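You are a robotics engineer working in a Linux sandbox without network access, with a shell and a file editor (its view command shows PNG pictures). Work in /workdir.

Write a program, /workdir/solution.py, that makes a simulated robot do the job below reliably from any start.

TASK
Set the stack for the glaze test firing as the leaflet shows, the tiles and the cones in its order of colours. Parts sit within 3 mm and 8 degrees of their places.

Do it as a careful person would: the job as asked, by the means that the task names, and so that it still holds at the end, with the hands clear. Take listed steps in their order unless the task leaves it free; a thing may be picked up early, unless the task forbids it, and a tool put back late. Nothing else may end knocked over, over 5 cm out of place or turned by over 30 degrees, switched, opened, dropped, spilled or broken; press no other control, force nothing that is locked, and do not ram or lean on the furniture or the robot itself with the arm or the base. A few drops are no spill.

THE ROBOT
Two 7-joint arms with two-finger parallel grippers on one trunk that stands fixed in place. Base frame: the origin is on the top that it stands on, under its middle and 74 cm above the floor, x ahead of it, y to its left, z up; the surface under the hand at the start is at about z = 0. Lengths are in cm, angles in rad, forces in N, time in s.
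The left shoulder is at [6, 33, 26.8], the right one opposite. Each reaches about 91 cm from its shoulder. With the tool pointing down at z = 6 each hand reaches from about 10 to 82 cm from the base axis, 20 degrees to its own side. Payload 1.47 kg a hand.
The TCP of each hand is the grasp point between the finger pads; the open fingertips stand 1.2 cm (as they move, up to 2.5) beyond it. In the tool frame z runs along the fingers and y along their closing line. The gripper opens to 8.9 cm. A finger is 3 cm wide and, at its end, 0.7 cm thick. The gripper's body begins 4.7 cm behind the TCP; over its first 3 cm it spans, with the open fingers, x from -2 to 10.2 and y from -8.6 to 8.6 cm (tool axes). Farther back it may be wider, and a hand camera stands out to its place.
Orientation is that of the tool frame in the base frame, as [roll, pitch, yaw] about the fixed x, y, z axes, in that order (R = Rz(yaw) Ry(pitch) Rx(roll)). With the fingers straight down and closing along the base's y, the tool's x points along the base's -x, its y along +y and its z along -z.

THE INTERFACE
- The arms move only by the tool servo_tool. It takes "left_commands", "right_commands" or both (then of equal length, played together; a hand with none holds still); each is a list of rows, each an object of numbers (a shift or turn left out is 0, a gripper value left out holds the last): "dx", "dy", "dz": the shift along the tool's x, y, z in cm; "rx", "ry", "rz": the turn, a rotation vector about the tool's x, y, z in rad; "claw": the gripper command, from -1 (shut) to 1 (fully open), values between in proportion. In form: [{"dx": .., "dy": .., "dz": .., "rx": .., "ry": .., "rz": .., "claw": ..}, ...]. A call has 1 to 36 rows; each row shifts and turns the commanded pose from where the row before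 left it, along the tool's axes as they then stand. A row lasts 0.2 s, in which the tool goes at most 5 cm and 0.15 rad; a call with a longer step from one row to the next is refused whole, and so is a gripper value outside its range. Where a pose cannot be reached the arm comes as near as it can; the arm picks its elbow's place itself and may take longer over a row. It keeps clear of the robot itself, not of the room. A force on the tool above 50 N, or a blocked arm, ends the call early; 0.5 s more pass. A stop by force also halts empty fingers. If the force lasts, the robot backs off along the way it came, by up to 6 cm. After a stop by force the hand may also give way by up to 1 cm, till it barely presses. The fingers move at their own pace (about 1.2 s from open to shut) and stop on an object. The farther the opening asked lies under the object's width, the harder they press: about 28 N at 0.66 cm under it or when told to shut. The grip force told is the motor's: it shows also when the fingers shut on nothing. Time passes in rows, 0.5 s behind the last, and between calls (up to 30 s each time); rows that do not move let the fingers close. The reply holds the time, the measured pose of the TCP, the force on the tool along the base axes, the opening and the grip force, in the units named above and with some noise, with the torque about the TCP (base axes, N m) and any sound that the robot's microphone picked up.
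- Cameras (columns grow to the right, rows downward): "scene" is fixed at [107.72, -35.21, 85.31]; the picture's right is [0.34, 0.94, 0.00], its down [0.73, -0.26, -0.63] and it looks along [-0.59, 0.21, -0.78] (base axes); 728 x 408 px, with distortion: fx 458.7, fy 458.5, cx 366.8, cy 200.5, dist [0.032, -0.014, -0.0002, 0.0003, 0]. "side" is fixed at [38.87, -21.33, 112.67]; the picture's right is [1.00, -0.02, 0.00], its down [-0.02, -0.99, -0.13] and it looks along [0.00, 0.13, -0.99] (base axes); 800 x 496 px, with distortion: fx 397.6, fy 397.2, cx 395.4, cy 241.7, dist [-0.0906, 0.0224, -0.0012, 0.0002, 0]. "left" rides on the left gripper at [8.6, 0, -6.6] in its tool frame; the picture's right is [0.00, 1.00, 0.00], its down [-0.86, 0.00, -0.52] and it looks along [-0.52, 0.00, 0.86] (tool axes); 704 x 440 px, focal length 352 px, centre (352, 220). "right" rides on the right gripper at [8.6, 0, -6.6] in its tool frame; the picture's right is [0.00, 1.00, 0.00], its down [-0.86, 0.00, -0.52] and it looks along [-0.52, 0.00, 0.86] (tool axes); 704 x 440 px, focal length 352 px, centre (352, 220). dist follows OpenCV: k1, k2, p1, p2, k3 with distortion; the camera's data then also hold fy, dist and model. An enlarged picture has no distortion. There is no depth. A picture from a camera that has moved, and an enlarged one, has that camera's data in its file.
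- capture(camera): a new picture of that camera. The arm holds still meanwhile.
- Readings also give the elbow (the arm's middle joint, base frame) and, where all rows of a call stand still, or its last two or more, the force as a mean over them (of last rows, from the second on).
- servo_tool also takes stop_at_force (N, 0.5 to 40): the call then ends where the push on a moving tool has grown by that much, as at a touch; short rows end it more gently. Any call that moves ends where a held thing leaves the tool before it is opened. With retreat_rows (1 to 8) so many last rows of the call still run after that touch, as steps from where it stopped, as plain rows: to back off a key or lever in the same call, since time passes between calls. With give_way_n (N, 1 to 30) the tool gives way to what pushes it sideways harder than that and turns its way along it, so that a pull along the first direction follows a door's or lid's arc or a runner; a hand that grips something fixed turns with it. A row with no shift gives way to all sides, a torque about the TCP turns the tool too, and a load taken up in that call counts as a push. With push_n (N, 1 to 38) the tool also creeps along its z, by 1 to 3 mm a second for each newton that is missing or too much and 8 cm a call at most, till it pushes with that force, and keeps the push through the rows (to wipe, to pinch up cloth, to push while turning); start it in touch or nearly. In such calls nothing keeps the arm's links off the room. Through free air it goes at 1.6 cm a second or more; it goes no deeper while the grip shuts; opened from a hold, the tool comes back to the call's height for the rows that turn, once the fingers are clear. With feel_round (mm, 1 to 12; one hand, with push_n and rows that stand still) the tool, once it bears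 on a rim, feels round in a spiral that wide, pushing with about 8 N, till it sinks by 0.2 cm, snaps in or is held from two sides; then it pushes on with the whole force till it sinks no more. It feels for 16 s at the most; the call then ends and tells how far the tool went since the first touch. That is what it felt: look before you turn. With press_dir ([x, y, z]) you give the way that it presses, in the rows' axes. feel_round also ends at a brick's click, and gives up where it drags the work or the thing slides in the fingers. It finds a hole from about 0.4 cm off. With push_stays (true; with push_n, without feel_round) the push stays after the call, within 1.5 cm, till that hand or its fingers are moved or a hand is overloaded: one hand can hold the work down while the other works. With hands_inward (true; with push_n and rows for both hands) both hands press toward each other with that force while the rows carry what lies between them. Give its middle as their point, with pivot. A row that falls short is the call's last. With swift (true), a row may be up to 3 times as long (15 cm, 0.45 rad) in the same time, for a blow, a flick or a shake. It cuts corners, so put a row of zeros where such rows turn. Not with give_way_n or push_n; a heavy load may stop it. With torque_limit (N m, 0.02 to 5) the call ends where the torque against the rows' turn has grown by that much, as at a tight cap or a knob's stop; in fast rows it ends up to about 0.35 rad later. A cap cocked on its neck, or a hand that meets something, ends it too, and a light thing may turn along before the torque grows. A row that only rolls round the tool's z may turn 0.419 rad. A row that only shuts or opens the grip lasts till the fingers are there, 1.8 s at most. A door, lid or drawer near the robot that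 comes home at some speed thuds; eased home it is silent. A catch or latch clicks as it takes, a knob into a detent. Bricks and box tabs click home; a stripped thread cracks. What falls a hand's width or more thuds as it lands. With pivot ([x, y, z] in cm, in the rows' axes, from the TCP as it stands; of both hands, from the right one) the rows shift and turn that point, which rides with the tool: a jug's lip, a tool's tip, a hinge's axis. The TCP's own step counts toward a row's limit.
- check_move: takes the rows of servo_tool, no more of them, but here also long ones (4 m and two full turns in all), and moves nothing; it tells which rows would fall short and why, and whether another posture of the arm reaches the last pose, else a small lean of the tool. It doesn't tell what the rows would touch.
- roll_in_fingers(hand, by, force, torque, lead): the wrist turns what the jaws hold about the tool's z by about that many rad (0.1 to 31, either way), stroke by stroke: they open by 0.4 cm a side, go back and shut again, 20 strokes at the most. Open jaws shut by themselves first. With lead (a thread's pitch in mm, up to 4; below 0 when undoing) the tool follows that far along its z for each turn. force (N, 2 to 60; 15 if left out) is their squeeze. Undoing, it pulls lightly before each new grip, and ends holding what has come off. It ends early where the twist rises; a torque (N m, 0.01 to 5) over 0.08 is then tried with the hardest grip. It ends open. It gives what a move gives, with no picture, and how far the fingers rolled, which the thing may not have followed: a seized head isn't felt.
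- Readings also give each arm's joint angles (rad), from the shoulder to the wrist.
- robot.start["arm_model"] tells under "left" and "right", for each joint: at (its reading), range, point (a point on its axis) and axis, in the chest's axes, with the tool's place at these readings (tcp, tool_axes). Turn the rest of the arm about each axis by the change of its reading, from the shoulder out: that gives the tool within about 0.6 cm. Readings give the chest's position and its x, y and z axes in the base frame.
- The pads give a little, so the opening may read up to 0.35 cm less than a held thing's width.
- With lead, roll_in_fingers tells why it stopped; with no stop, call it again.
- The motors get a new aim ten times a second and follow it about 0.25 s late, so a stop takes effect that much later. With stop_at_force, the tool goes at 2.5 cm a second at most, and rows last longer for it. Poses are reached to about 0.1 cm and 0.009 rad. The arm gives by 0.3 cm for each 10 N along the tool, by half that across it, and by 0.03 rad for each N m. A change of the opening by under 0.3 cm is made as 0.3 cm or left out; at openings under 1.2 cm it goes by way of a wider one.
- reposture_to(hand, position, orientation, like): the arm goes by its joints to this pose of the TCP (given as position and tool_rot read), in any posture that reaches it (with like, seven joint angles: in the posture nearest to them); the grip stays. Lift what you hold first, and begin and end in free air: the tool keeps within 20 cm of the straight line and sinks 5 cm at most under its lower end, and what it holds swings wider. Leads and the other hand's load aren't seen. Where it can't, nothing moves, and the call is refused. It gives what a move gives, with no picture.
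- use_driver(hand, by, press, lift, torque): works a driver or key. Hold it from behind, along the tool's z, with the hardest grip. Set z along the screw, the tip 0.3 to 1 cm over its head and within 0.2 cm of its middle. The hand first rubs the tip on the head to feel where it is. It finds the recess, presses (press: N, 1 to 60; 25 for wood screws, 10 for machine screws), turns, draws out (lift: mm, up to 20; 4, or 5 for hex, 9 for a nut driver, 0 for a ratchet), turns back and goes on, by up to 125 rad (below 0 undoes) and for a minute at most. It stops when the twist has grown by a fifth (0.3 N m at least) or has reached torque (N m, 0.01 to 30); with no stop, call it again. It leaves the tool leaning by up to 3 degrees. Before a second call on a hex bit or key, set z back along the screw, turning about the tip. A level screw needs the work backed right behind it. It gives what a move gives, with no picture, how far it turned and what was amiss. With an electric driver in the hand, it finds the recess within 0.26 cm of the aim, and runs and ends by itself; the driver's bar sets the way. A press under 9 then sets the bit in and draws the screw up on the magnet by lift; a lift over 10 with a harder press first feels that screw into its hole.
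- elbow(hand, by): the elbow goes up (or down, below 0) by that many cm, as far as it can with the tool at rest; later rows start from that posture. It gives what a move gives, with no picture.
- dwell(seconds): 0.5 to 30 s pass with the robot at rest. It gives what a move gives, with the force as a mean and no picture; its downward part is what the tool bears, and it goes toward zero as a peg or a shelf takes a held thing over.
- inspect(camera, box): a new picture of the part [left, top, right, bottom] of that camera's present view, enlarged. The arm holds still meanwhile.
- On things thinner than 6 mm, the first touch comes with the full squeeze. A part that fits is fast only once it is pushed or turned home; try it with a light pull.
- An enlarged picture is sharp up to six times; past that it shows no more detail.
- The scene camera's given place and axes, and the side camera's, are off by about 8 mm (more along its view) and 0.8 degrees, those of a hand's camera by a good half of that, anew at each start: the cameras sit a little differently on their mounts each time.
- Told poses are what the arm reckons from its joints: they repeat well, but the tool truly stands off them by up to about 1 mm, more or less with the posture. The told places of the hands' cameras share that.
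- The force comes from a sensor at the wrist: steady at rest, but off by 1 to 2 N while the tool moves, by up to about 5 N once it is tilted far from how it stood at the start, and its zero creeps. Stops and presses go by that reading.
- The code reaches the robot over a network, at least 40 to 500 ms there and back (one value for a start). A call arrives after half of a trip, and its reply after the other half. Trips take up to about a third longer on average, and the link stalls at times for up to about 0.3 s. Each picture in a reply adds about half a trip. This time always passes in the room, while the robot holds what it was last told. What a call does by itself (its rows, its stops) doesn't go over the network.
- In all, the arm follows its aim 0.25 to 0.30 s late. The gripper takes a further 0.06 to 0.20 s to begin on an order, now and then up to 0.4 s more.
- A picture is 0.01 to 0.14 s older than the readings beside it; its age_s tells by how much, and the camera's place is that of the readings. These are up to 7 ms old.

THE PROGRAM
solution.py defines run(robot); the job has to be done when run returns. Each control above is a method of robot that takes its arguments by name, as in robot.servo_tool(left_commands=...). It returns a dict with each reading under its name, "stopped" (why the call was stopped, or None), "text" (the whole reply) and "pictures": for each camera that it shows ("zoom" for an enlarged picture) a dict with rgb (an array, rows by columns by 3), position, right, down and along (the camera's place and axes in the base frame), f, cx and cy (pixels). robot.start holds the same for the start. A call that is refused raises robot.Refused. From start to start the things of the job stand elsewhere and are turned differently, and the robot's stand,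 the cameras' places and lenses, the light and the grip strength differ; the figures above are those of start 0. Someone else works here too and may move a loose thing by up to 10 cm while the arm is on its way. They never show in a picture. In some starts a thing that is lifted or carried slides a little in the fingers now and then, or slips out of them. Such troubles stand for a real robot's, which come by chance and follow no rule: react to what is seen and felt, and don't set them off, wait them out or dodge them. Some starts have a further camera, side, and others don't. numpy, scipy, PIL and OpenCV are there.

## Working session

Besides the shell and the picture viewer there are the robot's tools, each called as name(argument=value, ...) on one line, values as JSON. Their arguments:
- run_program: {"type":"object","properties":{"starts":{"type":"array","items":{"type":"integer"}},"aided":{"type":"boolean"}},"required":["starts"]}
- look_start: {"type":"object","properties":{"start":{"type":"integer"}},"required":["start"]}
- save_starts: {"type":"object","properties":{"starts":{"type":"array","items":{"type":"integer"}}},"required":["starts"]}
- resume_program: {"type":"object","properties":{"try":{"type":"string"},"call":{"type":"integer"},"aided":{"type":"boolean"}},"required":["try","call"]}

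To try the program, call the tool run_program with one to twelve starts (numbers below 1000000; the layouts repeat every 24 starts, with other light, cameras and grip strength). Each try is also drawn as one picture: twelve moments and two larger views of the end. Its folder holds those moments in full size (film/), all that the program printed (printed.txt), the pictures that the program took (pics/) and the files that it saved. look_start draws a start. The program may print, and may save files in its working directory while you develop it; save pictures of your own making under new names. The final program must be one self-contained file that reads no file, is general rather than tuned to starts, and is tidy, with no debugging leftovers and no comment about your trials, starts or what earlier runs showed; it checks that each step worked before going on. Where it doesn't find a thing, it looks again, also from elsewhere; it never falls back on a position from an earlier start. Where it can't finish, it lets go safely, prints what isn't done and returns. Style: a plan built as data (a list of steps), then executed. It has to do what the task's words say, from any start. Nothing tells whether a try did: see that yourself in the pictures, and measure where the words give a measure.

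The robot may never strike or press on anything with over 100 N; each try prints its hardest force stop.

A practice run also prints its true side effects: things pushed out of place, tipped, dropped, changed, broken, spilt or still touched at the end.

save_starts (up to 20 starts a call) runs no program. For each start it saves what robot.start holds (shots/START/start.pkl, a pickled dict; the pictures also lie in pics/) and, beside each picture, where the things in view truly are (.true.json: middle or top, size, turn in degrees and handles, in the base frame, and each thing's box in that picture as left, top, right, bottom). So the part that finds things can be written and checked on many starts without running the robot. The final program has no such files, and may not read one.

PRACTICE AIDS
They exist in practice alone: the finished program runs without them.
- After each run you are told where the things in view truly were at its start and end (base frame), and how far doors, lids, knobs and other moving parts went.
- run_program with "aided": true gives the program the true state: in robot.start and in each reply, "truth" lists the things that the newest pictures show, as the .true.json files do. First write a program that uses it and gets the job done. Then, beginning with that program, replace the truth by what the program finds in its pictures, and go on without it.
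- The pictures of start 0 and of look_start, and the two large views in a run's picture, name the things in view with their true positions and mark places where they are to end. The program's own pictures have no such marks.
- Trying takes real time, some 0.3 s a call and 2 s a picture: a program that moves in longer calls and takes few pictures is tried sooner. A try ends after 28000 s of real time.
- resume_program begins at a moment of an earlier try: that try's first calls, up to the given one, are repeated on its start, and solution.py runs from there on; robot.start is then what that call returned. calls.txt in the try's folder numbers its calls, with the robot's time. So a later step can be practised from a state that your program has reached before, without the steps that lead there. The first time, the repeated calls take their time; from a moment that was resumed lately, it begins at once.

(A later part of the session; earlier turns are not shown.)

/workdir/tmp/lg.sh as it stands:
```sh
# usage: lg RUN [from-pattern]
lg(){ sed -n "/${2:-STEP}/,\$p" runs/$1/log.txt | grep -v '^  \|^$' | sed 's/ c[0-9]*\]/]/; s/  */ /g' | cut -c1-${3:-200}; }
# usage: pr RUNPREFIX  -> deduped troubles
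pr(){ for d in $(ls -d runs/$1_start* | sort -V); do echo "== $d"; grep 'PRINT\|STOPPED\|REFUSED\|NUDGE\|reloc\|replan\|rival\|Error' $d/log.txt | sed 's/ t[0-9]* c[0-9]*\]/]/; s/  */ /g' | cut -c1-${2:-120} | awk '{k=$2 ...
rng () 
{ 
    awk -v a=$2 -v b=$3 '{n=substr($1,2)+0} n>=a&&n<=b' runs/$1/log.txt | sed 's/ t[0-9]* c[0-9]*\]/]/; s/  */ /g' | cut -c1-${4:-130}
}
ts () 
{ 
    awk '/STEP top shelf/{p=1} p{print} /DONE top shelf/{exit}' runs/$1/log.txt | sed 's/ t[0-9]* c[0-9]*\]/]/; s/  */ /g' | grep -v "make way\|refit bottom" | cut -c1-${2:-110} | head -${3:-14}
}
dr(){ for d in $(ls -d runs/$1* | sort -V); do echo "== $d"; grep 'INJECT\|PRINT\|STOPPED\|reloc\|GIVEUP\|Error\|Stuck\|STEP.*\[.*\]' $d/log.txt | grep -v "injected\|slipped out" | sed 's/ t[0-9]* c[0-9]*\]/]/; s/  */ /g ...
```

run_program(starts=[56,61,62,63,64,65,66,67,68,69,70,71], aided=true)

```text
start 56: the program ran to its end; ended at 931 s after 445 calls; force stops 0; side effects: none; picture: runs/026_start56/film.png
truly, at the start (base frame, cm): marked bottom shelf middle [57.1, -3.7, 0.8], turned 74.0 degrees; spigot prop middle [40.6, -19.4, 3.0], turned 19.0 degrees; prop extension middle [36.0, 0.6, 1.4], turned -72.0 degrees; spigot prop middle [25.5, 2.1, 3.0], turned -98.0 degrees; prop extension middle [31.7, 9.1, 1.4], turned -30.0 degrees; spigot prop middle [35.1, 21.4, 3.0], turned -87.0 degrees; prop extension middle [28.9, -21.2, 1.4], turned -28.0 degrees; slotted tile setter middle [29.8, -7.5, 1.0], turned 25.0 degrees; blue trial tile middle [32.7, 15.2, 3.6], turned 2.0 degrees; green trial tile middle [38.5, 15.4, 3.6], turned 2.0 degrees; red trial tile middle [26.9, 15.1, 3.6], turned 2.0 degrees; thin top shelf middle [85.2, 5.2, 3.3], turned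 4.0 degrees; cone plaque middle [73.9, -22.3, 0.8], turned -104.0 degrees; yellow witness cone middle [76.2, 17.0, 3.0], turned -77.0 degrees; pink witness cone middle [93.7, -26.1, 3.0], turned 169.0 degrees; grey witness cone middle [85.7, -22.8, 3.0], turned 89.0 degrees
truly, at the end (base frame, cm): marked bottom shelf middle [57.1, -3.7, 0.8], turned 74.0 degrees; spigot prop middle [51.1, -1.9, 4.6], turned 33.0 degrees; prop extension middle [51.2, -1.9, 8.0], turned -74.0 degrees; spigot prop middle [60.7, -13.3, 4.6], turned -175.0 degrees; prop extension middle [65.5, 2.5, 8.0], turned -61.0 degrees; spigot prop middle [65.5, 2.5, 4.6], turned -118.0 degrees; prop extension middle [60.7, -13.4, 8.0], turned 91.0 degrees; slotted tile setter middle [57.3, -3.7, 2.6], turned 74.0 degrees; blue trial tile middle [55.9, -8.4, 5.2], turned -106.0 degrees; green trial tile middle [57.3, -3.7, 5.2], turned 74.0 degrees; red trial tile middle [58.7, 1.0, 5.2], turned 74.0 degrees; thin top shelf middle [57.1, -3.6, 9.9], turned 74.0 degrees; cone plaque middle [60.1, -6.6, 11.1], turned 74.0 degrees; yellow witness cone middle [59.6, -10.0, 13.9], turned -166.0 degrees; pink witness cone middle [60.4, -6.9, 13.9], turned -166.0 degrees; grey witness cone middle [61.4, -3.9, 13.9], turned -166.0 degrees
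sim 931 real 1846 cpu 165 calls 445

start 61: the program ran to its end; ended at 901 s after 458 calls; force stops 0; side effects: none; picture: runs/026_start61/film.png
truly, at the start (base frame, cm): marked bottom shelf middle [45.9, 3.8, 0.8], turned 90.0 degrees; spigot prop middle [55.7, -18.6, 3.0], turned 21.0 degrees; prop extension middle [21.3, 6.0, 1.4], turned 44.0 degrees; spigot prop middle [29.9, -18.1, 3.0], turned -158.0 degrees; prop extension middle [3.8, -7.6, 1.4], turned -103.0 degrees; spigot prop middle [13.1, -10.6, 3.0], turned 24.0 degrees; prop extension middle [19.9, -4.0, 1.4], turned -162.0 degrees; slotted tile setter middle [30.0, 11.7, 1.0], turned 77.0 degrees; blue trial tile middle [15.1, 16.3, 3.6], turned 0.0 degrees; green trial tile middle [20.9, 16.3, 3.6], turned 0.0 degrees; red trial tile middle [9.3, 16.3, 3.6], turned 0.0 degrees; thin top shelf middle [68.0, 5.7, 3.3], turned -6.0 degrees; cone plaque middle [42.2, -14.0, 0.8], turned 9.0 degrees; yellow witness cone middle [66.4, -25.2, 3.0], turned 68.0 degrees; pink witness cone middle [63.3, -19.9, 3.0], turned 81.0 degrees; grey witness cone middle [84.0, 3.5, 3.0], turned 14.0 degrees
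truly, at the end (base frame, cm): marked bottom shelf middle [45.9, 3.8, 0.8], turned 90.0 degrees; spigot prop middle [52.1, -4.4, 4.6], turned 22.0 degrees; prop extension middle [39.7, 3.8, 8.0], turned 30.0 degrees; spigot prop middle [39.7, 3.8, 4.6], turned -98.0 degrees; prop extension middle [52.0, 12.2, 8.0], turned -163.0 degrees; spigot prop middle [52.0, 12.2, 4.6], turned 99.0 degrees; prop extension middle [52.1, -4.3, 8.0], turned 153.0 degrees; slotted tile setter middle [46.1, 3.9, 2.6], turned 91.0 degrees; blue trial tile middle [46.1, -1.0, 5.2], turned 91.0 degrees; green trial tile middle [46.1, 3.9, 5.2], turned 91.0 degrees; red trial tile middle [46.0, 8.9, 5.2], turned 91.0 degrees; thin top shelf middle [45.8, 3.9, 9.9], turned 90.0 degrees; cone plaque middle [49.4, 1.9, 11.1], turned 90.0 degrees; yellow witness cone middle [49.5, -1.4, 13.9], turned 90.0 degrees; pink witness cone middle [49.5, 1.8, 13.9], turned 91.0 degrees; grey witness cone middle [49.7, 5.3, 13.9], turned -30.0 degrees
sim 901 real 1967 cpu 167 calls 458

start 62: the program ran to its end; ended at 851 s after 452 calls; force stops 0; side effects: none; picture: runs/026_start62/film.png
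truly, at the start (base frame, cm): marked bottom shelf middle [57.7, -7.7, 0.8], turned -77.0 degrees; spigot prop middle [41.4, -11.3, 3.0], turned 109.0 degrees; prop extension middle [51.5, 15.7, 1.4], turned -152.0 degrees; spigot prop middle [30.1, 6.2, 3.0], turned 90.0 degrees; prop extension middle [35.2, 22.1, 1.4], turned -67.0 degrees; spigot prop middle [21.3, -9.7, 3.0], turned -119.0 degrees; prop extension middle [26.9, -0.5, 1.4], turned 74.0 degrees; slotted tile setter middle [19.7, 22.7, 1.0], turned 106.0 degrees; blue trial tile middle [35.5, 14.5, 3.6], turned 0.0 degrees; green trial tile middle [41.3, 14.5, 3.6], turned 0.0 degrees; red trial tile middle [29.7, 14.5, 3.6], turned 0.0 degrees; thin top shelf middle [88.9, 7.9, 3.3], turned -5.0 degrees; cone plaque middle [61.3, 16.0, 0.8], turned 143.0 degrees; yellow witness cone middle [86.1, -19.4, 3.0], turned 56.0 degrees; pink witness cone middle [71.3, -21.2, 3.0], turned -90.0 degrees; grey witness cone middle [72.3, 5.4, 3.0], turned -118.0 degrees
truly, at the end (base frame, cm): marked bottom shelf middle [57.7, -7.7, 0.8], turned -77.0 degrees; spigot prop middle [63.8, -6.3, 4.6], turned 107.0 degrees; prop extension middle [63.8, -6.3, 8.0], turned -153.0 degrees; spigot prop middle [49.9, -1.0, 4.6], turned 73.0 degrees; prop extension middle [53.6, -17.1, 8.0], turned -145.0 degrees; spigot prop middle [53.5, -17.1, 4.6], turned -122.0 degrees; slotted tile setter middle [57.6, -7.7, 2.6], turned 103.0 degrees; blue trial tile middle [56.5, -3.0, 5.2], turned -77.0 degrees; green trial tile middle [57.5, -7.8, 5.2], turned -77.0 degrees; red trial tile middle [58.6, -12.6, 5.2], turned -77.0 degrees; thin top shelf middle [57.7, -7.6, 9.9], turned -78.0 degrees; cone plaque middle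 [53.7, -6.5, 11.1], turned -77.0 degrees; yellow witness cone middle [52.6, -3.3, 13.9], turned 42.0 degrees; pink witness cone middle [53.7, -6.4, 13.9], turned -77.0 degrees; grey witness cone middle [54.1, -10.0, 13.9], turned 163.0 degrees; trial cup middle [61.0, -8.9, 13.0], turned 5.0 degrees
sim 851 real 1787 cpu 156 calls 452

start 63: the program ran to its end; ended at 1073 s after 543 calls; force stops 0; side effects: none; picture: runs/026_start63/film.png
truly, at the start (base frame, cm): marked bottom shelf middle [33.8, 1.4, 0.8], turned 178.0 degrees; spigot prop middle [24.1, 16.0, 3.0], turned 129.0 degrees; prop extension middle [32.9, 48.7, 1.4], turned -155.0 degrees; spigot prop middle [30.7, 29.8, 3.0], turned 96.0 degrees; prop extension middle [15.5, 9.1, 1.4], turned -113.0 degrees; spigot prop middle [23.8, 30.9, 3.0], turned 85.0 degrees; prop extension middle [56.0, 19.7, 1.4], turned -158.0 degrees; slotted tile setter middle [37.6, 25.9, 1.0], turned -84.0 degrees; blue trial tile middle [45.7, 22.4, 3.6], turned -95.0 degrees; green trial tile middle [45.3, 16.6, 3.6], turned -95.0 degrees; red trial tile middle [46.2, 28.1, 3.6], turned -95.0 degrees; thin top shelf middle [35.3, -22.5, 3.3], turned -93.0 degrees; cone plaque middle [5.9, -14.3, 0.8], turned 128.0 degrees; yellow witness cone middle [16.1, -39.1, 3.0], turned 69.0 degrees; pink witness cone middle [18.1, -24.5, 3.0], turned -123.0 degrees; grey witness cone middle [24.4, -46.4, 3.0], turned -92.0 degrees
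truly, at the end (base frame, cm): marked bottom shelf middle [33.8, 1.4, 0.8], turned 178.0 degrees; spigot prop middle [33.6, -4.8, 4.6], turned -146.0 degrees; prop extension middle [25.7, 7.7, 8.0], turned 173.0 degrees; spigot prop middle [42.3, 7.4, 4.6], turned 125.0 degrees; prop extension middle [33.6, -4.8, 8.0], turned -39.0 degrees; spigot prop middle [25.7, 7.7, 4.6], turned 113.0 degrees; prop extension middle [42.3, 7.4, 8.0], turned 170.0 degrees; slotted tile setter middle [33.7, 1.6, 2.6], turned 179.0 degrees; blue trial tile middle [38.7, 1.5, 5.2], turned 179.0 degrees; green trial tile middle [33.8, 1.6, 5.2], turned 179.0 degrees; red trial tile middle [28.8, 1.7, 5.2], turned 179.0 degrees; thin top shelf middle [33.8, 1.3, 9.9], turned -2.0 degrees; cone plaque middle [35.9, 4.8, 11.1], turned 179.0 degrees; yellow witness cone middle [39.2, 4.7, 13.9], turned 179.0 degrees; pink witness cone middle [36.2, 5.1, 13.9], turned -61.0 degrees; grey witness cone middle [32.9, 5.3, 13.9], turned -61.0 degrees
sim 1073 real 2250 cpu 176 calls 543

start 64: the program ran to its end; ended at 1031 s after 529 calls; force stops 0; side effects: none; picture: runs/026_start64/film.png
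truly, at the start (base frame, cm): marked bottom shelf middle [60.8, -0.6, 0.8], turned 1.0 degrees; spigot prop middle [40.5, -9.7, 3.0], turned -176.0 degrees; prop extension middle [55.5, -13.9, 1.4], turned 100.0 degrees; spigot prop middle [25.6, -15.2, 3.0], turned 11.0 degrees; prop extension middle [50.1, -19.9, 1.4], turned -56.0 degrees; spigot prop middle [20.6, 3.2, 3.0], turned -139.0 degrees; prop extension middle [42.6, -17.0, 1.4], turned -126.0 degrees; slotted tile setter middle [40.6, -3.3, 1.0], turned 1.0 degrees; blue trial tile middle [40.0, 13.6, 3.6], turned 2.0 degrees; green trial tile middle [45.8, 13.8, 3.6], turned 2.0 degrees; red trial tile middle [34.2, 13.3, 3.6], turned 2.0 degrees; thin top shelf middle [88.0, 4.8, 3.3], turned 1.0 degrees; cone plaque middle [65.3, 12.5, 0.8], turned 6.0 degrees; yellow witness cone middle [76.3, -20.4, 3.0], turned -41.0 degrees; pink witness cone middle [89.1, -16.9, 3.0], turned 52.0 degrees; grey witness cone middle [56.5, -20.7, 3.0], turned 91.0 degrees
truly, at the end (base frame, cm): marked bottom shelf middle [60.8, -0.6, 0.8], turned 1.0 degrees; spigot prop middle [60.8, 5.6, 4.6], turned -130.0 degrees; prop extension middle [60.8, 5.6, 8.0], turned 131.0 degrees; spigot prop middle [52.8, -6.9, 4.6], turned 56.0 degrees; prop extension middle [52.8, -7.0, 8.0], turned -56.0 degrees; spigot prop middle [69.3, -6.6, 4.6], turned 102.0 degrees; prop extension middle [69.4, -6.6, 8.0], turned -140.0 degrees; slotted tile setter middle [60.9, -0.7, 2.6], turned 1.0 degrees; blue trial tile middle [56.0, -0.8, 5.2], turned 1.0 degrees; green trial tile middle [60.8, -0.7, 5.2], turned 1.0 degrees; red trial tile middle [65.8, -0.6, 5.2], turned 1.0 degrees; thin top shelf middle [60.8, -0.5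, 9.9], turned 1.0 degrees; cone plaque middle [58.9, -4.2, 11.1], turned 1.0 degrees; yellow witness cone middle [55.7, -4.3, 13.9], turned 1.0 degrees; pink witness cone middle [59.2, -4.6, 13.9], turned -119.0 degrees; grey witness cone middle [61.8, -4.6, 13.9], turned 122.0 degrees
sim 1031 real 2054 cpu 218 calls 529

start 65: the program ran to its end; ended at 759 s after 389 calls; force stops 0; side effects: none; picture: runs/026_start65/film.png
truly, at the start (base frame, cm): marked bottom shelf middle [34.2, -3.4, 0.8], turned -175.0 degrees; spigot prop middle [15.6, -14.0, 3.0], turned -15.0 degrees; prop extension middle [51.3, 35.6, 1.4], turned 160.0 degrees; spigot prop middle [20.1, 19.7, 3.0], turned -105.0 degrees; prop extension middle [19.4, 11.5, 1.4], turned -112.0 degrees; spigot prop middle [26.6, 40.5, 3.0], turned -160.0 degrees; prop extension middle [31.3, 29.8, 1.4], turned 91.0 degrees; slotted tile setter middle [38.1, 20.3, 1.0], turned -77.0 degrees; blue trial tile middle [46.3, 17.9, 3.6], turned -86.0 degrees; green trial tile middle [46.7, 12.1, 3.6], turned -86.0 degrees; red trial tile middle [45.9, 23.7, 3.6], turned -86.0 degrees; thin top shelf middle [37.5, -31.5, 3.3], turned -90.0 degrees; cone plaque middle [32.8, -52.3, 0.8], turned -156.0 degrees; yellow witness cone middle [4.8, -17.1, 3.0], turned 105.0 degrees; pink witness cone middle [32.7, -16.6, 3.0], turned 106.0 degrees; grey witness cone middle [22.4, -21.5, 3.0], turned -174.0 degrees
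truly, at the end (base frame, cm): marked bottom shelf middle [34.2, -3.4, 0.8], turned -175.0 degrees; spigot prop middle [34.8, -9.4, 4.6], turned -55.0 degrees; prop extension middle [25.3, 2.0, 8.0], turned 91.0 degrees; spigot prop middle [41.8, 3.5, 4.6], turned -55.0 degrees; prop extension middle [34.8, -9.5, 8.0], turned -62.0 degrees; spigot prop middle [25.3, 2.0, 4.6], turned -139.0 degrees; prop extension middle [41.8, 3.5, 8.0], turned 126.0 degrees; slotted tile setter middle [34.1, -3.2, 2.6], turned -175.0 degrees; blue trial tile middle [38.9, -2.8, 5.2], turned -174.0 degrees; green trial tile middle [34.1, -3.2, 5.2], turned -174.0 degrees; red trial tile middle [29.2, -3.6, 5.2], turned -174.0 degrees; thin top shelf middle [34.2, -3.3, 9.9], turned -175.0 degrees; cone plaque middle [35.8, 0.4, 11.1], turned -174.0 degrees; yellow witness cone middle [39.2, 1.1, 13.9], turned -53.0 degrees; pink witness cone middle [35.7, 0.4, 13.9], turned -174.0 degrees; grey witness cone middle [32.6, 0.1, 13.9], turned -174.0 degrees
sim 759 real 1631 cpu 142 calls 389

start 66: the program ran to its end; ended at 1138 s after 527 calls; force stops 0; side effects: none; picture: runs/026_start66/film.png
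truly, at the start (base frame, cm): marked bottom shelf middle [52.8, 4.2, 0.8], turned 4.0 degrees; spigot prop middle [34.8, -19.4, 3.0], turned 56.0 degrees; prop extension middle [9.3, 9.8, 1.4], turned -153.0 degrees; spigot prop middle [7.7, -8.4, 3.0], turned -153.0 degrees; prop extension middle [19.1, -4.0, 1.4], turned -46.0 degrees; spigot prop middle [25.2, 25.1, 3.0], turned 56.0 degrees; prop extension middle [16.1, -16.9, 1.4], turned 13.0 degrees; slotted tile setter middle [26.0, 4.7, 1.0], turned 18.0 degrees; blue trial tile middle [26.4, 13.6, 3.6], turned -7.0 degrees; green trial tile middle [32.2, 12.8, 3.6], turned -7.0 degrees; red trial tile middle [20.7, 14.3, 3.6], turned -7.0 degrees; thin top shelf middle [77.5, 9.1, 3.3], turned -4.0 degrees; cone plaque middle [67.6, -18.8, 0.8], turned -46.0 degrees; yellow witness cone middle [71.5, -30.0, 3.0], turned -175.0 degrees; pink witness cone middle [88.4, -14.0, 3.0], turned 161.0 degrees; grey witness cone middle [72.6, -7.5, 3.0], turned 35.0 degrees
truly, at the end (base frame, cm): marked bottom shelf middle [52.8, 4.2, 0.8], turned 4.0 degrees; spigot prop middle [45.1, -2.6, 4.6], turned 75.0 degrees; prop extension middle [61.6, -1.4, 8.0], turned 77.0 degrees; spigot prop middle [61.6, -1.3, 4.6], turned -29.0 degrees; prop extension middle [52.4, 10.4, 8.0], turned -101.0 degrees; spigot prop middle [52.4, 10.4, 4.6], turned 15.0 degrees; prop extension middle [45.1, -2.6, 8.0], turned -72.0 degrees; slotted tile setter middle [52.8, 4.0, 2.6], turned 4.0 degrees; blue trial tile middle [47.9, 3.7, 5.2], turned 4.0 degrees; green trial tile middle [52.8, 4.0, 5.2], turned 4.0 degrees; red trial tile middle [57.7, 4.4, 5.2], turned 4.0 degrees; thin top shelf middle [53.0, 4.2, 9.9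], turned 4.0 degrees; cone plaque middle [51.3, 0.6, 11.1], turned 4.0 degrees; yellow witness cone middle [48.4, -0.1, 13.9], turned -117.0 degrees; pink witness cone middle [51.4, 0.1, 13.9], turned -116.0 degrees; grey witness cone middle [54.4, 0.7, 13.9], turned 4.0 degrees
sim 1137 real 2172 cpu 200 calls 526

start 67: the program ran to its end; ended at 936 s after 452 calls; force stops 0; side effects: none; picture: runs/026_start67/film.png
truly, at the start (base frame, cm): marked bottom shelf middle [49.2, 7.3, 0.8], turned 0.0 degrees; spigot prop middle [30.9, 0.6, 3.0], turned 104.0 degrees; prop extension middle [17.1, -2.8, 1.4], turned -8.0 degrees; spigot prop middle [22.3, 31.7, 3.0], turned -6.0 degrees; prop extension middle [2.7, -11.4, 1.4], turned 179.0 degrees; spigot prop middle [17.5, -8.0, 3.0], turned 79.0 degrees; prop extension middle [28.2, 22.9, 1.4], turned 76.0 degrees; slotted tile setter middle [17.0, 5.5, 1.0], turned 162.0 degrees; blue trial tile middle [24.5, 15.3, 3.6], turned -1.0 degrees; green trial tile middle [30.3, 15.2, 3.6], turned -1.0 degrees; red trial tile middle [18.7, 15.5, 3.6], turned -1.0 degrees; thin top shelf middle [79.1, 7.1, 3.3], turned -17.0 degrees; cone plaque middle [64.4, -25.0, 0.8], turned -57.0 degrees; yellow witness cone middle [64.6, -3.8, 3.0], turned -92.0 degrees; pink witness cone middle [53.3, -19.1, 3.0], turned -173.0 degrees; grey witness cone middle [68.8, -12.8, 3.0], turned 81.0 degrees
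truly, at the end (base frame, cm): marked bottom shelf middle [49.2, 7.3, 0.8], turned 0.0 degrees; spigot prop middle [49.2, 13.5, 4.6], turned 89.0 degrees; prop extension middle [41.0, 1.0, 8.0], turned -52.0 degrees; spigot prop middle [57.4, 1.0, 4.6], turned -20.0 degrees; prop extension middle [57.4, 1.0, 8.0], turned 29.0 degrees; spigot prop middle [41.0, 1.0, 4.6], turned 124.0 degrees; prop extension middle [49.1, 13.5, 8.0], turned 61.0 degrees; slotted tile setter middle [49.2, 7.0, 2.6], turned 180.0 degrees; blue trial tile middle [44.3, 7.0, 5.2], turned 0.0 degrees; green trial tile middle [49.2, 7.0, 5.2], turned 0.0 degrees; red trial tile middle [54.1, 7.1, 5.2], turned 0.0 degrees; thin top shelf middle [49.3, 7.3, 9.9], turned -180.0 degrees; cone plaque middle [47.4, 3.7, 11.1], turned 0.0 degrees; yellow witness cone middle [44.4, 3.4, 13.9], turned -120.0 degrees; pink witness cone middle [47.6, 3.3, 13.9], turned -120.0 degrees; grey witness cone middle [50.4, 3.3, 13.9], turned 120.0 degrees
sim 935 real 1909 cpu 165 calls 448

start 68: the program ran to its end; ended at 879 s after 454 calls; force stops 0; side effects: none; picture: runs/026_start68/film.png
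truly, at the start (base frame, cm): marked bottom shelf middle [30.4, 9.0, 0.8], turned -92.0 degrees; spigot prop middle [14.2, -0.2, 3.0], turned -168.0 degrees; prop extension middle [39.3, 48.7, 1.4], turned 17.0 degrees; spigot prop middle [46.2, 2.2, 3.0], turned -50.0 degrees; prop extension middle [43.9, 32.6, 1.4], turned 0.0 degrees; spigot prop middle [13.4, 43.0, 3.0], turned 40.0 degrees; prop extension middle [17.2, 30.8, 1.4], turned -172.0 degrees; slotted tile setter middle [26.3, 49.3, 1.0], turned -61.0 degrees; blue trial tile middle [36.7, 33.4, 3.6], turned -85.0 degrees; green trial tile middle [37.2, 27.7, 3.6], turned -85.0 degrees; red trial tile middle [36.2, 39.2, 3.6], turned -85.0 degrees; thin top shelf middle [38.6, -22.4, 3.3], turned -87.0 degrees; cone plaque middle [37.7, -38.2, 0.8], turned 161.0 degrees; yellow witness cone middle [22.9, -43.4, 3.0], turned 117.0 degrees; pink witness cone middle [32.3, -5.0, 3.0], turned 13.0 degrees; grey witness cone middle [18.2, -23.4, 3.0], turned 96.0 degrees
truly, at the end (base frame, cm): marked bottom shelf middle [30.4, 9.0, 0.8], turned -92.0 degrees; spigot prop middle [24.5, 17.5, 4.6], turned 129.0 degrees; prop extension middle [24.0, 1.0, 8.0], turned -45.0 degrees; spigot prop middle [36.6, 8.8, 4.6], turned -37.0 degrees; prop extension middle [36.7, 8.8, 8.0], turned -62.0 degrees; spigot prop middle [24.0, 1.0, 4.6], turned 8.0 degrees; prop extension middle [24.5, 17.5, 8.0], turned -162.0 degrees; slotted tile setter middle [30.2, 9.0, 2.6], turned -92.0 degrees; blue trial tile middle [30.4, 14.0, 5.2], turned -92.0 degrees; green trial tile middle [30.2, 9.0, 5.2], turned -92.0 degrees; red trial tile middle [30.0, 4.1, 5.2], turned -92.0 degrees; thin top shelf middle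 [30.5, 9.0, 9.9], turned -92.0 degrees; cone plaque middle [26.9, 11.1, 11.1], turned -93.0 degrees; yellow witness cone middle [26.6, 14.1, 13.9], turned 148.0 degrees; pink witness cone middle [26.5, 11.4, 13.9], turned 27.0 degrees; grey witness cone middle [26.4, 7.7, 13.9], turned 148.0 degrees
sim 879 real 1955 cpu 187 calls 454

start 69: the program ran to its end; ended at 1074 s after 544 calls; force stops 0; side effects: none; picture: runs/026_start69/film.png
truly, at the start (base frame, cm): marked bottom shelf middle [40.0, 0.5, 0.8], turned 0.0 degrees; spigot prop middle [39.5, -14.4, 3.0], turned 48.0 degrees; prop extension middle [14.8, -4.1, 1.4], turned 153.0 degrees; spigot prop middle [30.5, -25.0, 3.0], turned 52.0 degrees; prop extension middle [-3.9, -11.1, 1.4], turned 76.0 degrees; spigot prop middle [24.8, -0.7, 3.0], turned 13.0 degrees; prop extension middle [4.2, -8.4, 1.4], turned 138.0 degrees; slotted tile setter middle [2.3, -19.8, 1.0], turned 8.0 degrees; blue trial tile middle [14.2, 10.9, 3.6], turned 8.0 degrees; green trial tile middle [20.0, 11.7, 3.6], turned 8.0 degrees; red trial tile middle [8.5, 10.0, 3.6], turned 8.0 degrees; thin top shelf middle [67.8, 7.6, 3.3], turned -17.0 degrees; cone plaque middle [47.1, -27.2, 0.8], turned -75.0 degrees; yellow witness cone middle [34.9, -12.1, 3.0], turned -2.0 degrees; pink witness cone middle [49.7, 15.5, 3.0], turned 80.0 degrees; grey witness cone middle [82.6, 5.0, 3.0], turned -16.0 degrees
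truly, at the end (base frame, cm): marked bottom shelf middle [40.0, 0.5, 0.8], turned 0.0 degrees; spigot prop middle [31.8, -5.7, 4.6], turned 46.0 degrees; prop extension middle [40.1, 6.7, 8.0], turned 108.0 degrees; spigot prop middle [48.4, -5.7, 4.6], turned 91.0 degrees; prop extension middle [48.4, -5.7, 8.0], turned -150.0 degrees; spigot prop middle [40.1, 6.7, 4.6], turned -18.0 degrees; prop extension middle [31.8, -5.7, 8.0], turned 78.0 degrees; slotted tile setter middle [40.1, 0.3, 2.6], turned -180.0 degrees; blue trial tile middle [35.2, 0.3, 5.2], turned 0.0 degrees; green trial tile middle [40.0, 0.3, 5.2], turned 0.0 degrees; red trial tile middle [44.9, 0.3, 5.2], turned 0.0 degrees; thin top shelf middle [40.0, 0.5, 9.9], turned -180.0 degrees; cone plaque middle [38.0, -3.1, 11.1], turned 0.0 degrees; yellow witness cone middle [34.8, -3.1, 13.9], turned 0.0 degrees; pink witness cone middle [38.0, -3.1, 13.9], turned 0.0 degrees; grey witness cone middle [41.2, -3.0, 13.9], turned 0.0 degrees
sim 1073 real 2188 cpu 236 calls 542

start 70: the program ran to its end; ended at 768 s after 401 calls; force stops 0; side effects: none; picture: runs/026_start70/film.png
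truly, at the start (base frame, cm): marked bottom shelf middle [34.6, 9.4, 0.8], turned -93.0 degrees; spigot prop middle [20.9, 13.4, 3.0], turned 1.0 degrees; prop extension middle [16.2, 38.2, 1.4], turned 178.0 degrees; spigot prop middle [27.9, 32.4, 3.0], turned -149.0 degrees; prop extension middle [20.2, 22.3, 1.4], turned -74.0 degrees; spigot prop middle [33.2, 51.3, 3.0], turned 147.0 degrees; prop extension middle [41.1, 48.6, 1.4], turned 81.0 degrees; slotted tile setter middle [36.4, 33.0, 1.0], turned -110.0 degrees; blue trial tile middle [48.6, 32.5, 3.6], turned -92.0 degrees; green trial tile middle [48.4, 26.7, 3.6], turned -92.0 degrees; red trial tile middle [48.8, 38.3, 3.6], turned -92.0 degrees; thin top shelf middle [38.2, -16.6, 3.3], turned -105.0 degrees; cone plaque middle [46.9, -31.2, 0.8], turned 60.0 degrees; yellow witness cone middle [9.6, -20.2, 3.0], turned -45.0 degrees; pink witness cone middle [22.5, -1.0, 3.0], turned -84.0 degrees; grey witness cone middle [15.5, -9.2, 3.0], turned -54.0 degrees
truly, at the end (base frame, cm): marked bottom shelf middle [34.6, 9.4, 0.8], turned -93.0 degrees; spigot prop middle [40.9, 9.1, 4.6], turned -32.0 degrees; spigot prop middle [29.0, 18.0, 4.6], turned -138.0 degrees; prop extension middle [40.8, 9.1, 8.0], turned 13.0 degrees; spigot prop middle [27.9, 1.5, 4.6], turned 84.0 degrees; prop extension middle [27.9, 1.6, 8.0], turned 14.0 degrees; slotted tile setter middle [34.4, 9.4, 2.6], turned -93.0 degrees; blue trial tile middle [34.6, 14.2, 5.2], turned -93.0 degrees; green trial tile middle [34.4, 9.3, 5.2], turned -93.0 degrees; red trial tile middle [34.1, 4.4, 5.2], turned -93.0 degrees; thin top shelf middle [34.6, 9.4, 9.9], turned -93.0 degrees; cone plaque middle [31.1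, 11.7, 11.1], turned -94.0 degrees; yellow witness cone middle [31.3, 14.9, 13.9], turned -94.0 degrees; pink witness cone middle [30.7, 11.6, 13.9], turned 146.0 degrees; grey witness cone middle [30.9, 8.6, 13.9], turned -93.0 degrees; trial cup middle [37.5, 7.2, 13.0], turned 121.0 degrees
sim 768 real 1637 cpu 141 calls 401

start 71: the program ran to its end; ended at 1223 s after 504 calls; force stops 0; side effects: none; picture: runs/026_start71/film.png
truly, at the start (base frame, cm): marked bottom shelf middle [37.2, -21.0, 0.8], turned -46.0 degrees; spigot prop middle [19.0, -26.7, 3.0], turned 70.0 degrees; prop extension middle [9.1, -6.8, 1.4], turned -41.0 degrees; spigot prop middle [2.8, 12.5, 3.0], turned 108.0 degrees; prop extension middle [2.0, -12.0, 1.4], turned -118.0 degrees; spigot prop middle [15.6, -15.9, 3.0], turned -58.0 degrees; prop extension middle [29.8, 18.7, 1.4], turned 156.0 degrees; slotted tile setter middle [19.1, -6.4, 1.0], turned -42.0 degrees; blue trial tile middle [22.8, 0.9, 3.6], turned -57.0 degrees; green trial tile middle [25.9, -4.0, 3.6], turned -57.0 degrees; red trial tile middle [19.7, 5.8, 3.6], turned -57.0 degrees; thin top shelf middle [60.6, -35.3, 3.3], turned -43.0 degrees; cone plaque middle [72.1, -48.0, 0.8], turned 36.0 degrees; yellow witness cone middle [40.7, -39.6, 3.0], turned -75.0 degrees; pink witness cone middle [33.1, -34.7, 3.0], turned -46.0 degrees; grey witness cone middle [42.3, -55.7, 3.0], turned 29.0 degrees
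truly, at the end (base frame, cm): marked bottom shelf middle [37.2, -21.0, 0.8], turned -46.0 degrees; spigot prop middle [41.7, -16.7, 4.6], turned 39.0 degrees; prop extension middle [41.7, -16.7, 8.0], turned -26.0 degrees; spigot prop middle [38.7, -31.3, 4.6], turned -163.0 degrees; prop extension middle [27.1, -19.5, 8.0], turned -89.0 degrees; spigot prop middle [27.1, -19.4, 4.6], turned -73.0 degrees; prop extension middle [38.7, -31.3, 8.0], turned 125.0 degrees; slotted tile setter middle [37.1, -21.2, 2.6], turned -45.0 degrees; blue trial tile middle [33.7, -17.7, 5.2], turned -45.0 degrees; red trial tile middle [40.5, -24.7, 5.2], turned 135.0 degrees; thin top shelf middle [37.2, -21.0, 9.9], turned -46.0 degrees; cone plaque middle [33.4, -22.1, 11.1], turned -46.0 degrees; yellow witness cone middle [31.1, -19.8, 13.9], turned -46.0 degrees; pink witness cone middle [33.3, -22.5, 13.9], turned -166.0 degrees; grey witness cone middle [35.2, -24.5, 13.9], turned 75.0 degrees; trial cup middle [40.7, -20.4, 13.0], turned -25.0 degrees
sim 1223 real 2363 cpu 271 calls 502
```

```bash
cd /workdir; . tmp/lg.sh && pr 026 130 9 | grep -v "rival\|replan\|REFUSED"; tail -qn1 runs/026_start*/log.txt | cut -c1-90; cd tmp; python fin.py 026
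```

```text
== runs/026_start56
[445] PRINT The stack is set as the leaflet shows it.
== runs/026_start61
[304] NUDGE top shelf 0.5 right 3
[445] NUDGE cup 0.19 right 1
[458] PRINT The stack is set as the leaflet shows it.
== runs/026_start62
[172] NUDGE prop 2 0.17 left 1
[208] STOPPED reposture_to stopped (left hand): the arm was blocked (forearm on something outside); the commanded pose is now the 
[208] PRINT extension 1: the left arm was stopped: stopped (left hand): the arm was blocked (forearm on something outside); the co
[452] PRINT The stack is set as the leaflet shows it.
== runs/026_start63
[367] PRINT yellow cone: the yellow cone does not go down.
[502] NUDGE plaque 0.16 right 4
[543] PRINT The stack is set as the leaflet shows it.
== runs/026_start64
[294] NUDGE prop 3 0.17 right 1
[365] NUDGE top shelf 0.16 left 5
[529] PRINT The stack is set as the leaflet shows it.
== runs/026_start65
[389] PRINT The stack is set as the leaflet shows it.
== runs/026_start66
[132] NUDGE setter 0.17 right 3
[270] NUDGE prop 2 0.19 right 1
[285] NUDGE prop 3 0.25 right 1
[513] NUDGE cup 0.24 left 1
[526] PRINT The stack is set as the leaflet shows it.
== runs/026_start67
[188] NUDGE prop 3 0.18 left 1
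[226] PRINT extension 1: the right hand falls short.
[448] PRINT The stack is set as the leaflet shows it.
== runs/026_start68
[372] PRINT grey cone: the right arm does not get there.
[394] NUDGE plaque 0.22 right 4
[441] NUDGE cup 0.2 right 1
[454] PRINT The stack is set as the leaflet shows it.
== runs/026_start69
[188] STOPPED servo_tool stopped in row 10 (left hand): the held thing left the tool; the commanded pose is now the measured one
[188] PRINT prop 3: the left hand was stopped: stopped in row 10 (left hand): the held thing left the tool; the commanded pose is 
[190] PRINT The prop has slipped out of the fingers.
[197] relocated prop [-0.6 0.4 -6.4] 1.0 ERR[-0.06 -0.05 -0.08] 0.0
[291] PRINT top shelf: no clear way for the right arm.
[359] NUDGE top shelf 2.17 right 4
== runs/026_start70
[401] PRINT The stack is set as the leaflet shows it.
== runs/026_start71
[149] PRINT prop 1: the right hand falls short.
[219] NUDGE prop 3 0.16 right 2
[275] PRINT extension 3: no clear way for the right arm.
[322] PRINT top shelf: no clear way for the left arm.
[480] NUDGE cup 0.16 left 1
[502] PRINT The stack is set as the leaflet shows it.
[445 t931 c165] PRINT The stack is set as the leaflet shows it.
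[458 t901 c167] PRINT The stack is set as the leaflet shows it.
[452 t851 c156] PRINT The stack is set as the leaflet shows it.
[543 t1073 c176] PRINT The stack is set as the leaflet shows it.
[529 t1031 c218] PRINT The stack is set as the leaflet shows it.
[389 t759 c142] PRINT The stack is set as the leaflet shows it.
[526 t1137 c200] PRINT The stack is set as the leaflet shows it.
[448 t935 c165] PRINT The stack is set as the leaflet shows it.
[454 t879 c187] PRINT The stack is set as the leaflet shows it.
[542 t1073 c236] PRINT The stack is set as the leaflet shows it.
[401 t768 c141] PRINT The stack is set as the leaflet shows it.
[502 t1223 c271] PRINT The stack is set as the leaflet shows it.
start56 set 0.06 tile 0.08 prop 0.17 ext 0.17 top 0.10 plq 0.09 plq/t 0.12 cone 0.19
start61 set 0.10 tile 0.22 prop 0.14 ext 0.20 top 0.14 plq 0.14 plq/t 0.00 cone 0.21
start62 set 0.11 tile 0.10 prop 0.11 ext 0.21 top 0.10 plq 0.07 plq/t 0.12 cone 0.17
start63 set 0.11 tile 0.13 prop 0.19 ext 0.19 top 0.10 plq 0.13 plq/t 0.04 cone 0.23
start64 set 0.14 tile 0.15 prop 0.20 ext 0.20 top 0.10 plq 0.05 plq/t 0.08 cone 0.11
start65 set 0.08 tile 0.17 prop 0.19 ext 0.13 top 0.10 plq 0.09 plq/t 0.10 cone 0.18
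start66 set 0.01 tile 0.06 prop 0.15 ext 0.15 top 0.20 plq 0.28 plq/t 0.14 cone 0.29
start67 set 0.10 tile 0.10 prop 0.14 ext 0.14 top 0.10 plq 0.20 plq/t 0.10 cone 0.23
start68 set 0.01 tile 0.10 prop 0.12 ext 0.12 top 0.10 plq 0.04 plq/t 0.08 cone 0.05
start69 set 0.10 tile 0.10 prop 0.10 ext 0.10 top 0.00 plq 0.00 plq/t 0.00 cone 0.11
start70 set 0.01 tile 0.13 prop 0.16 ext 0.19 top 0.00 plq 0.11 plq/t 0.11 cone 0.22
start71 set 0.08 tile 0.17 prop 0.20 ext 0.21 top 0.00 plq 0.18 plq/t 0.18 cone 0.21
```

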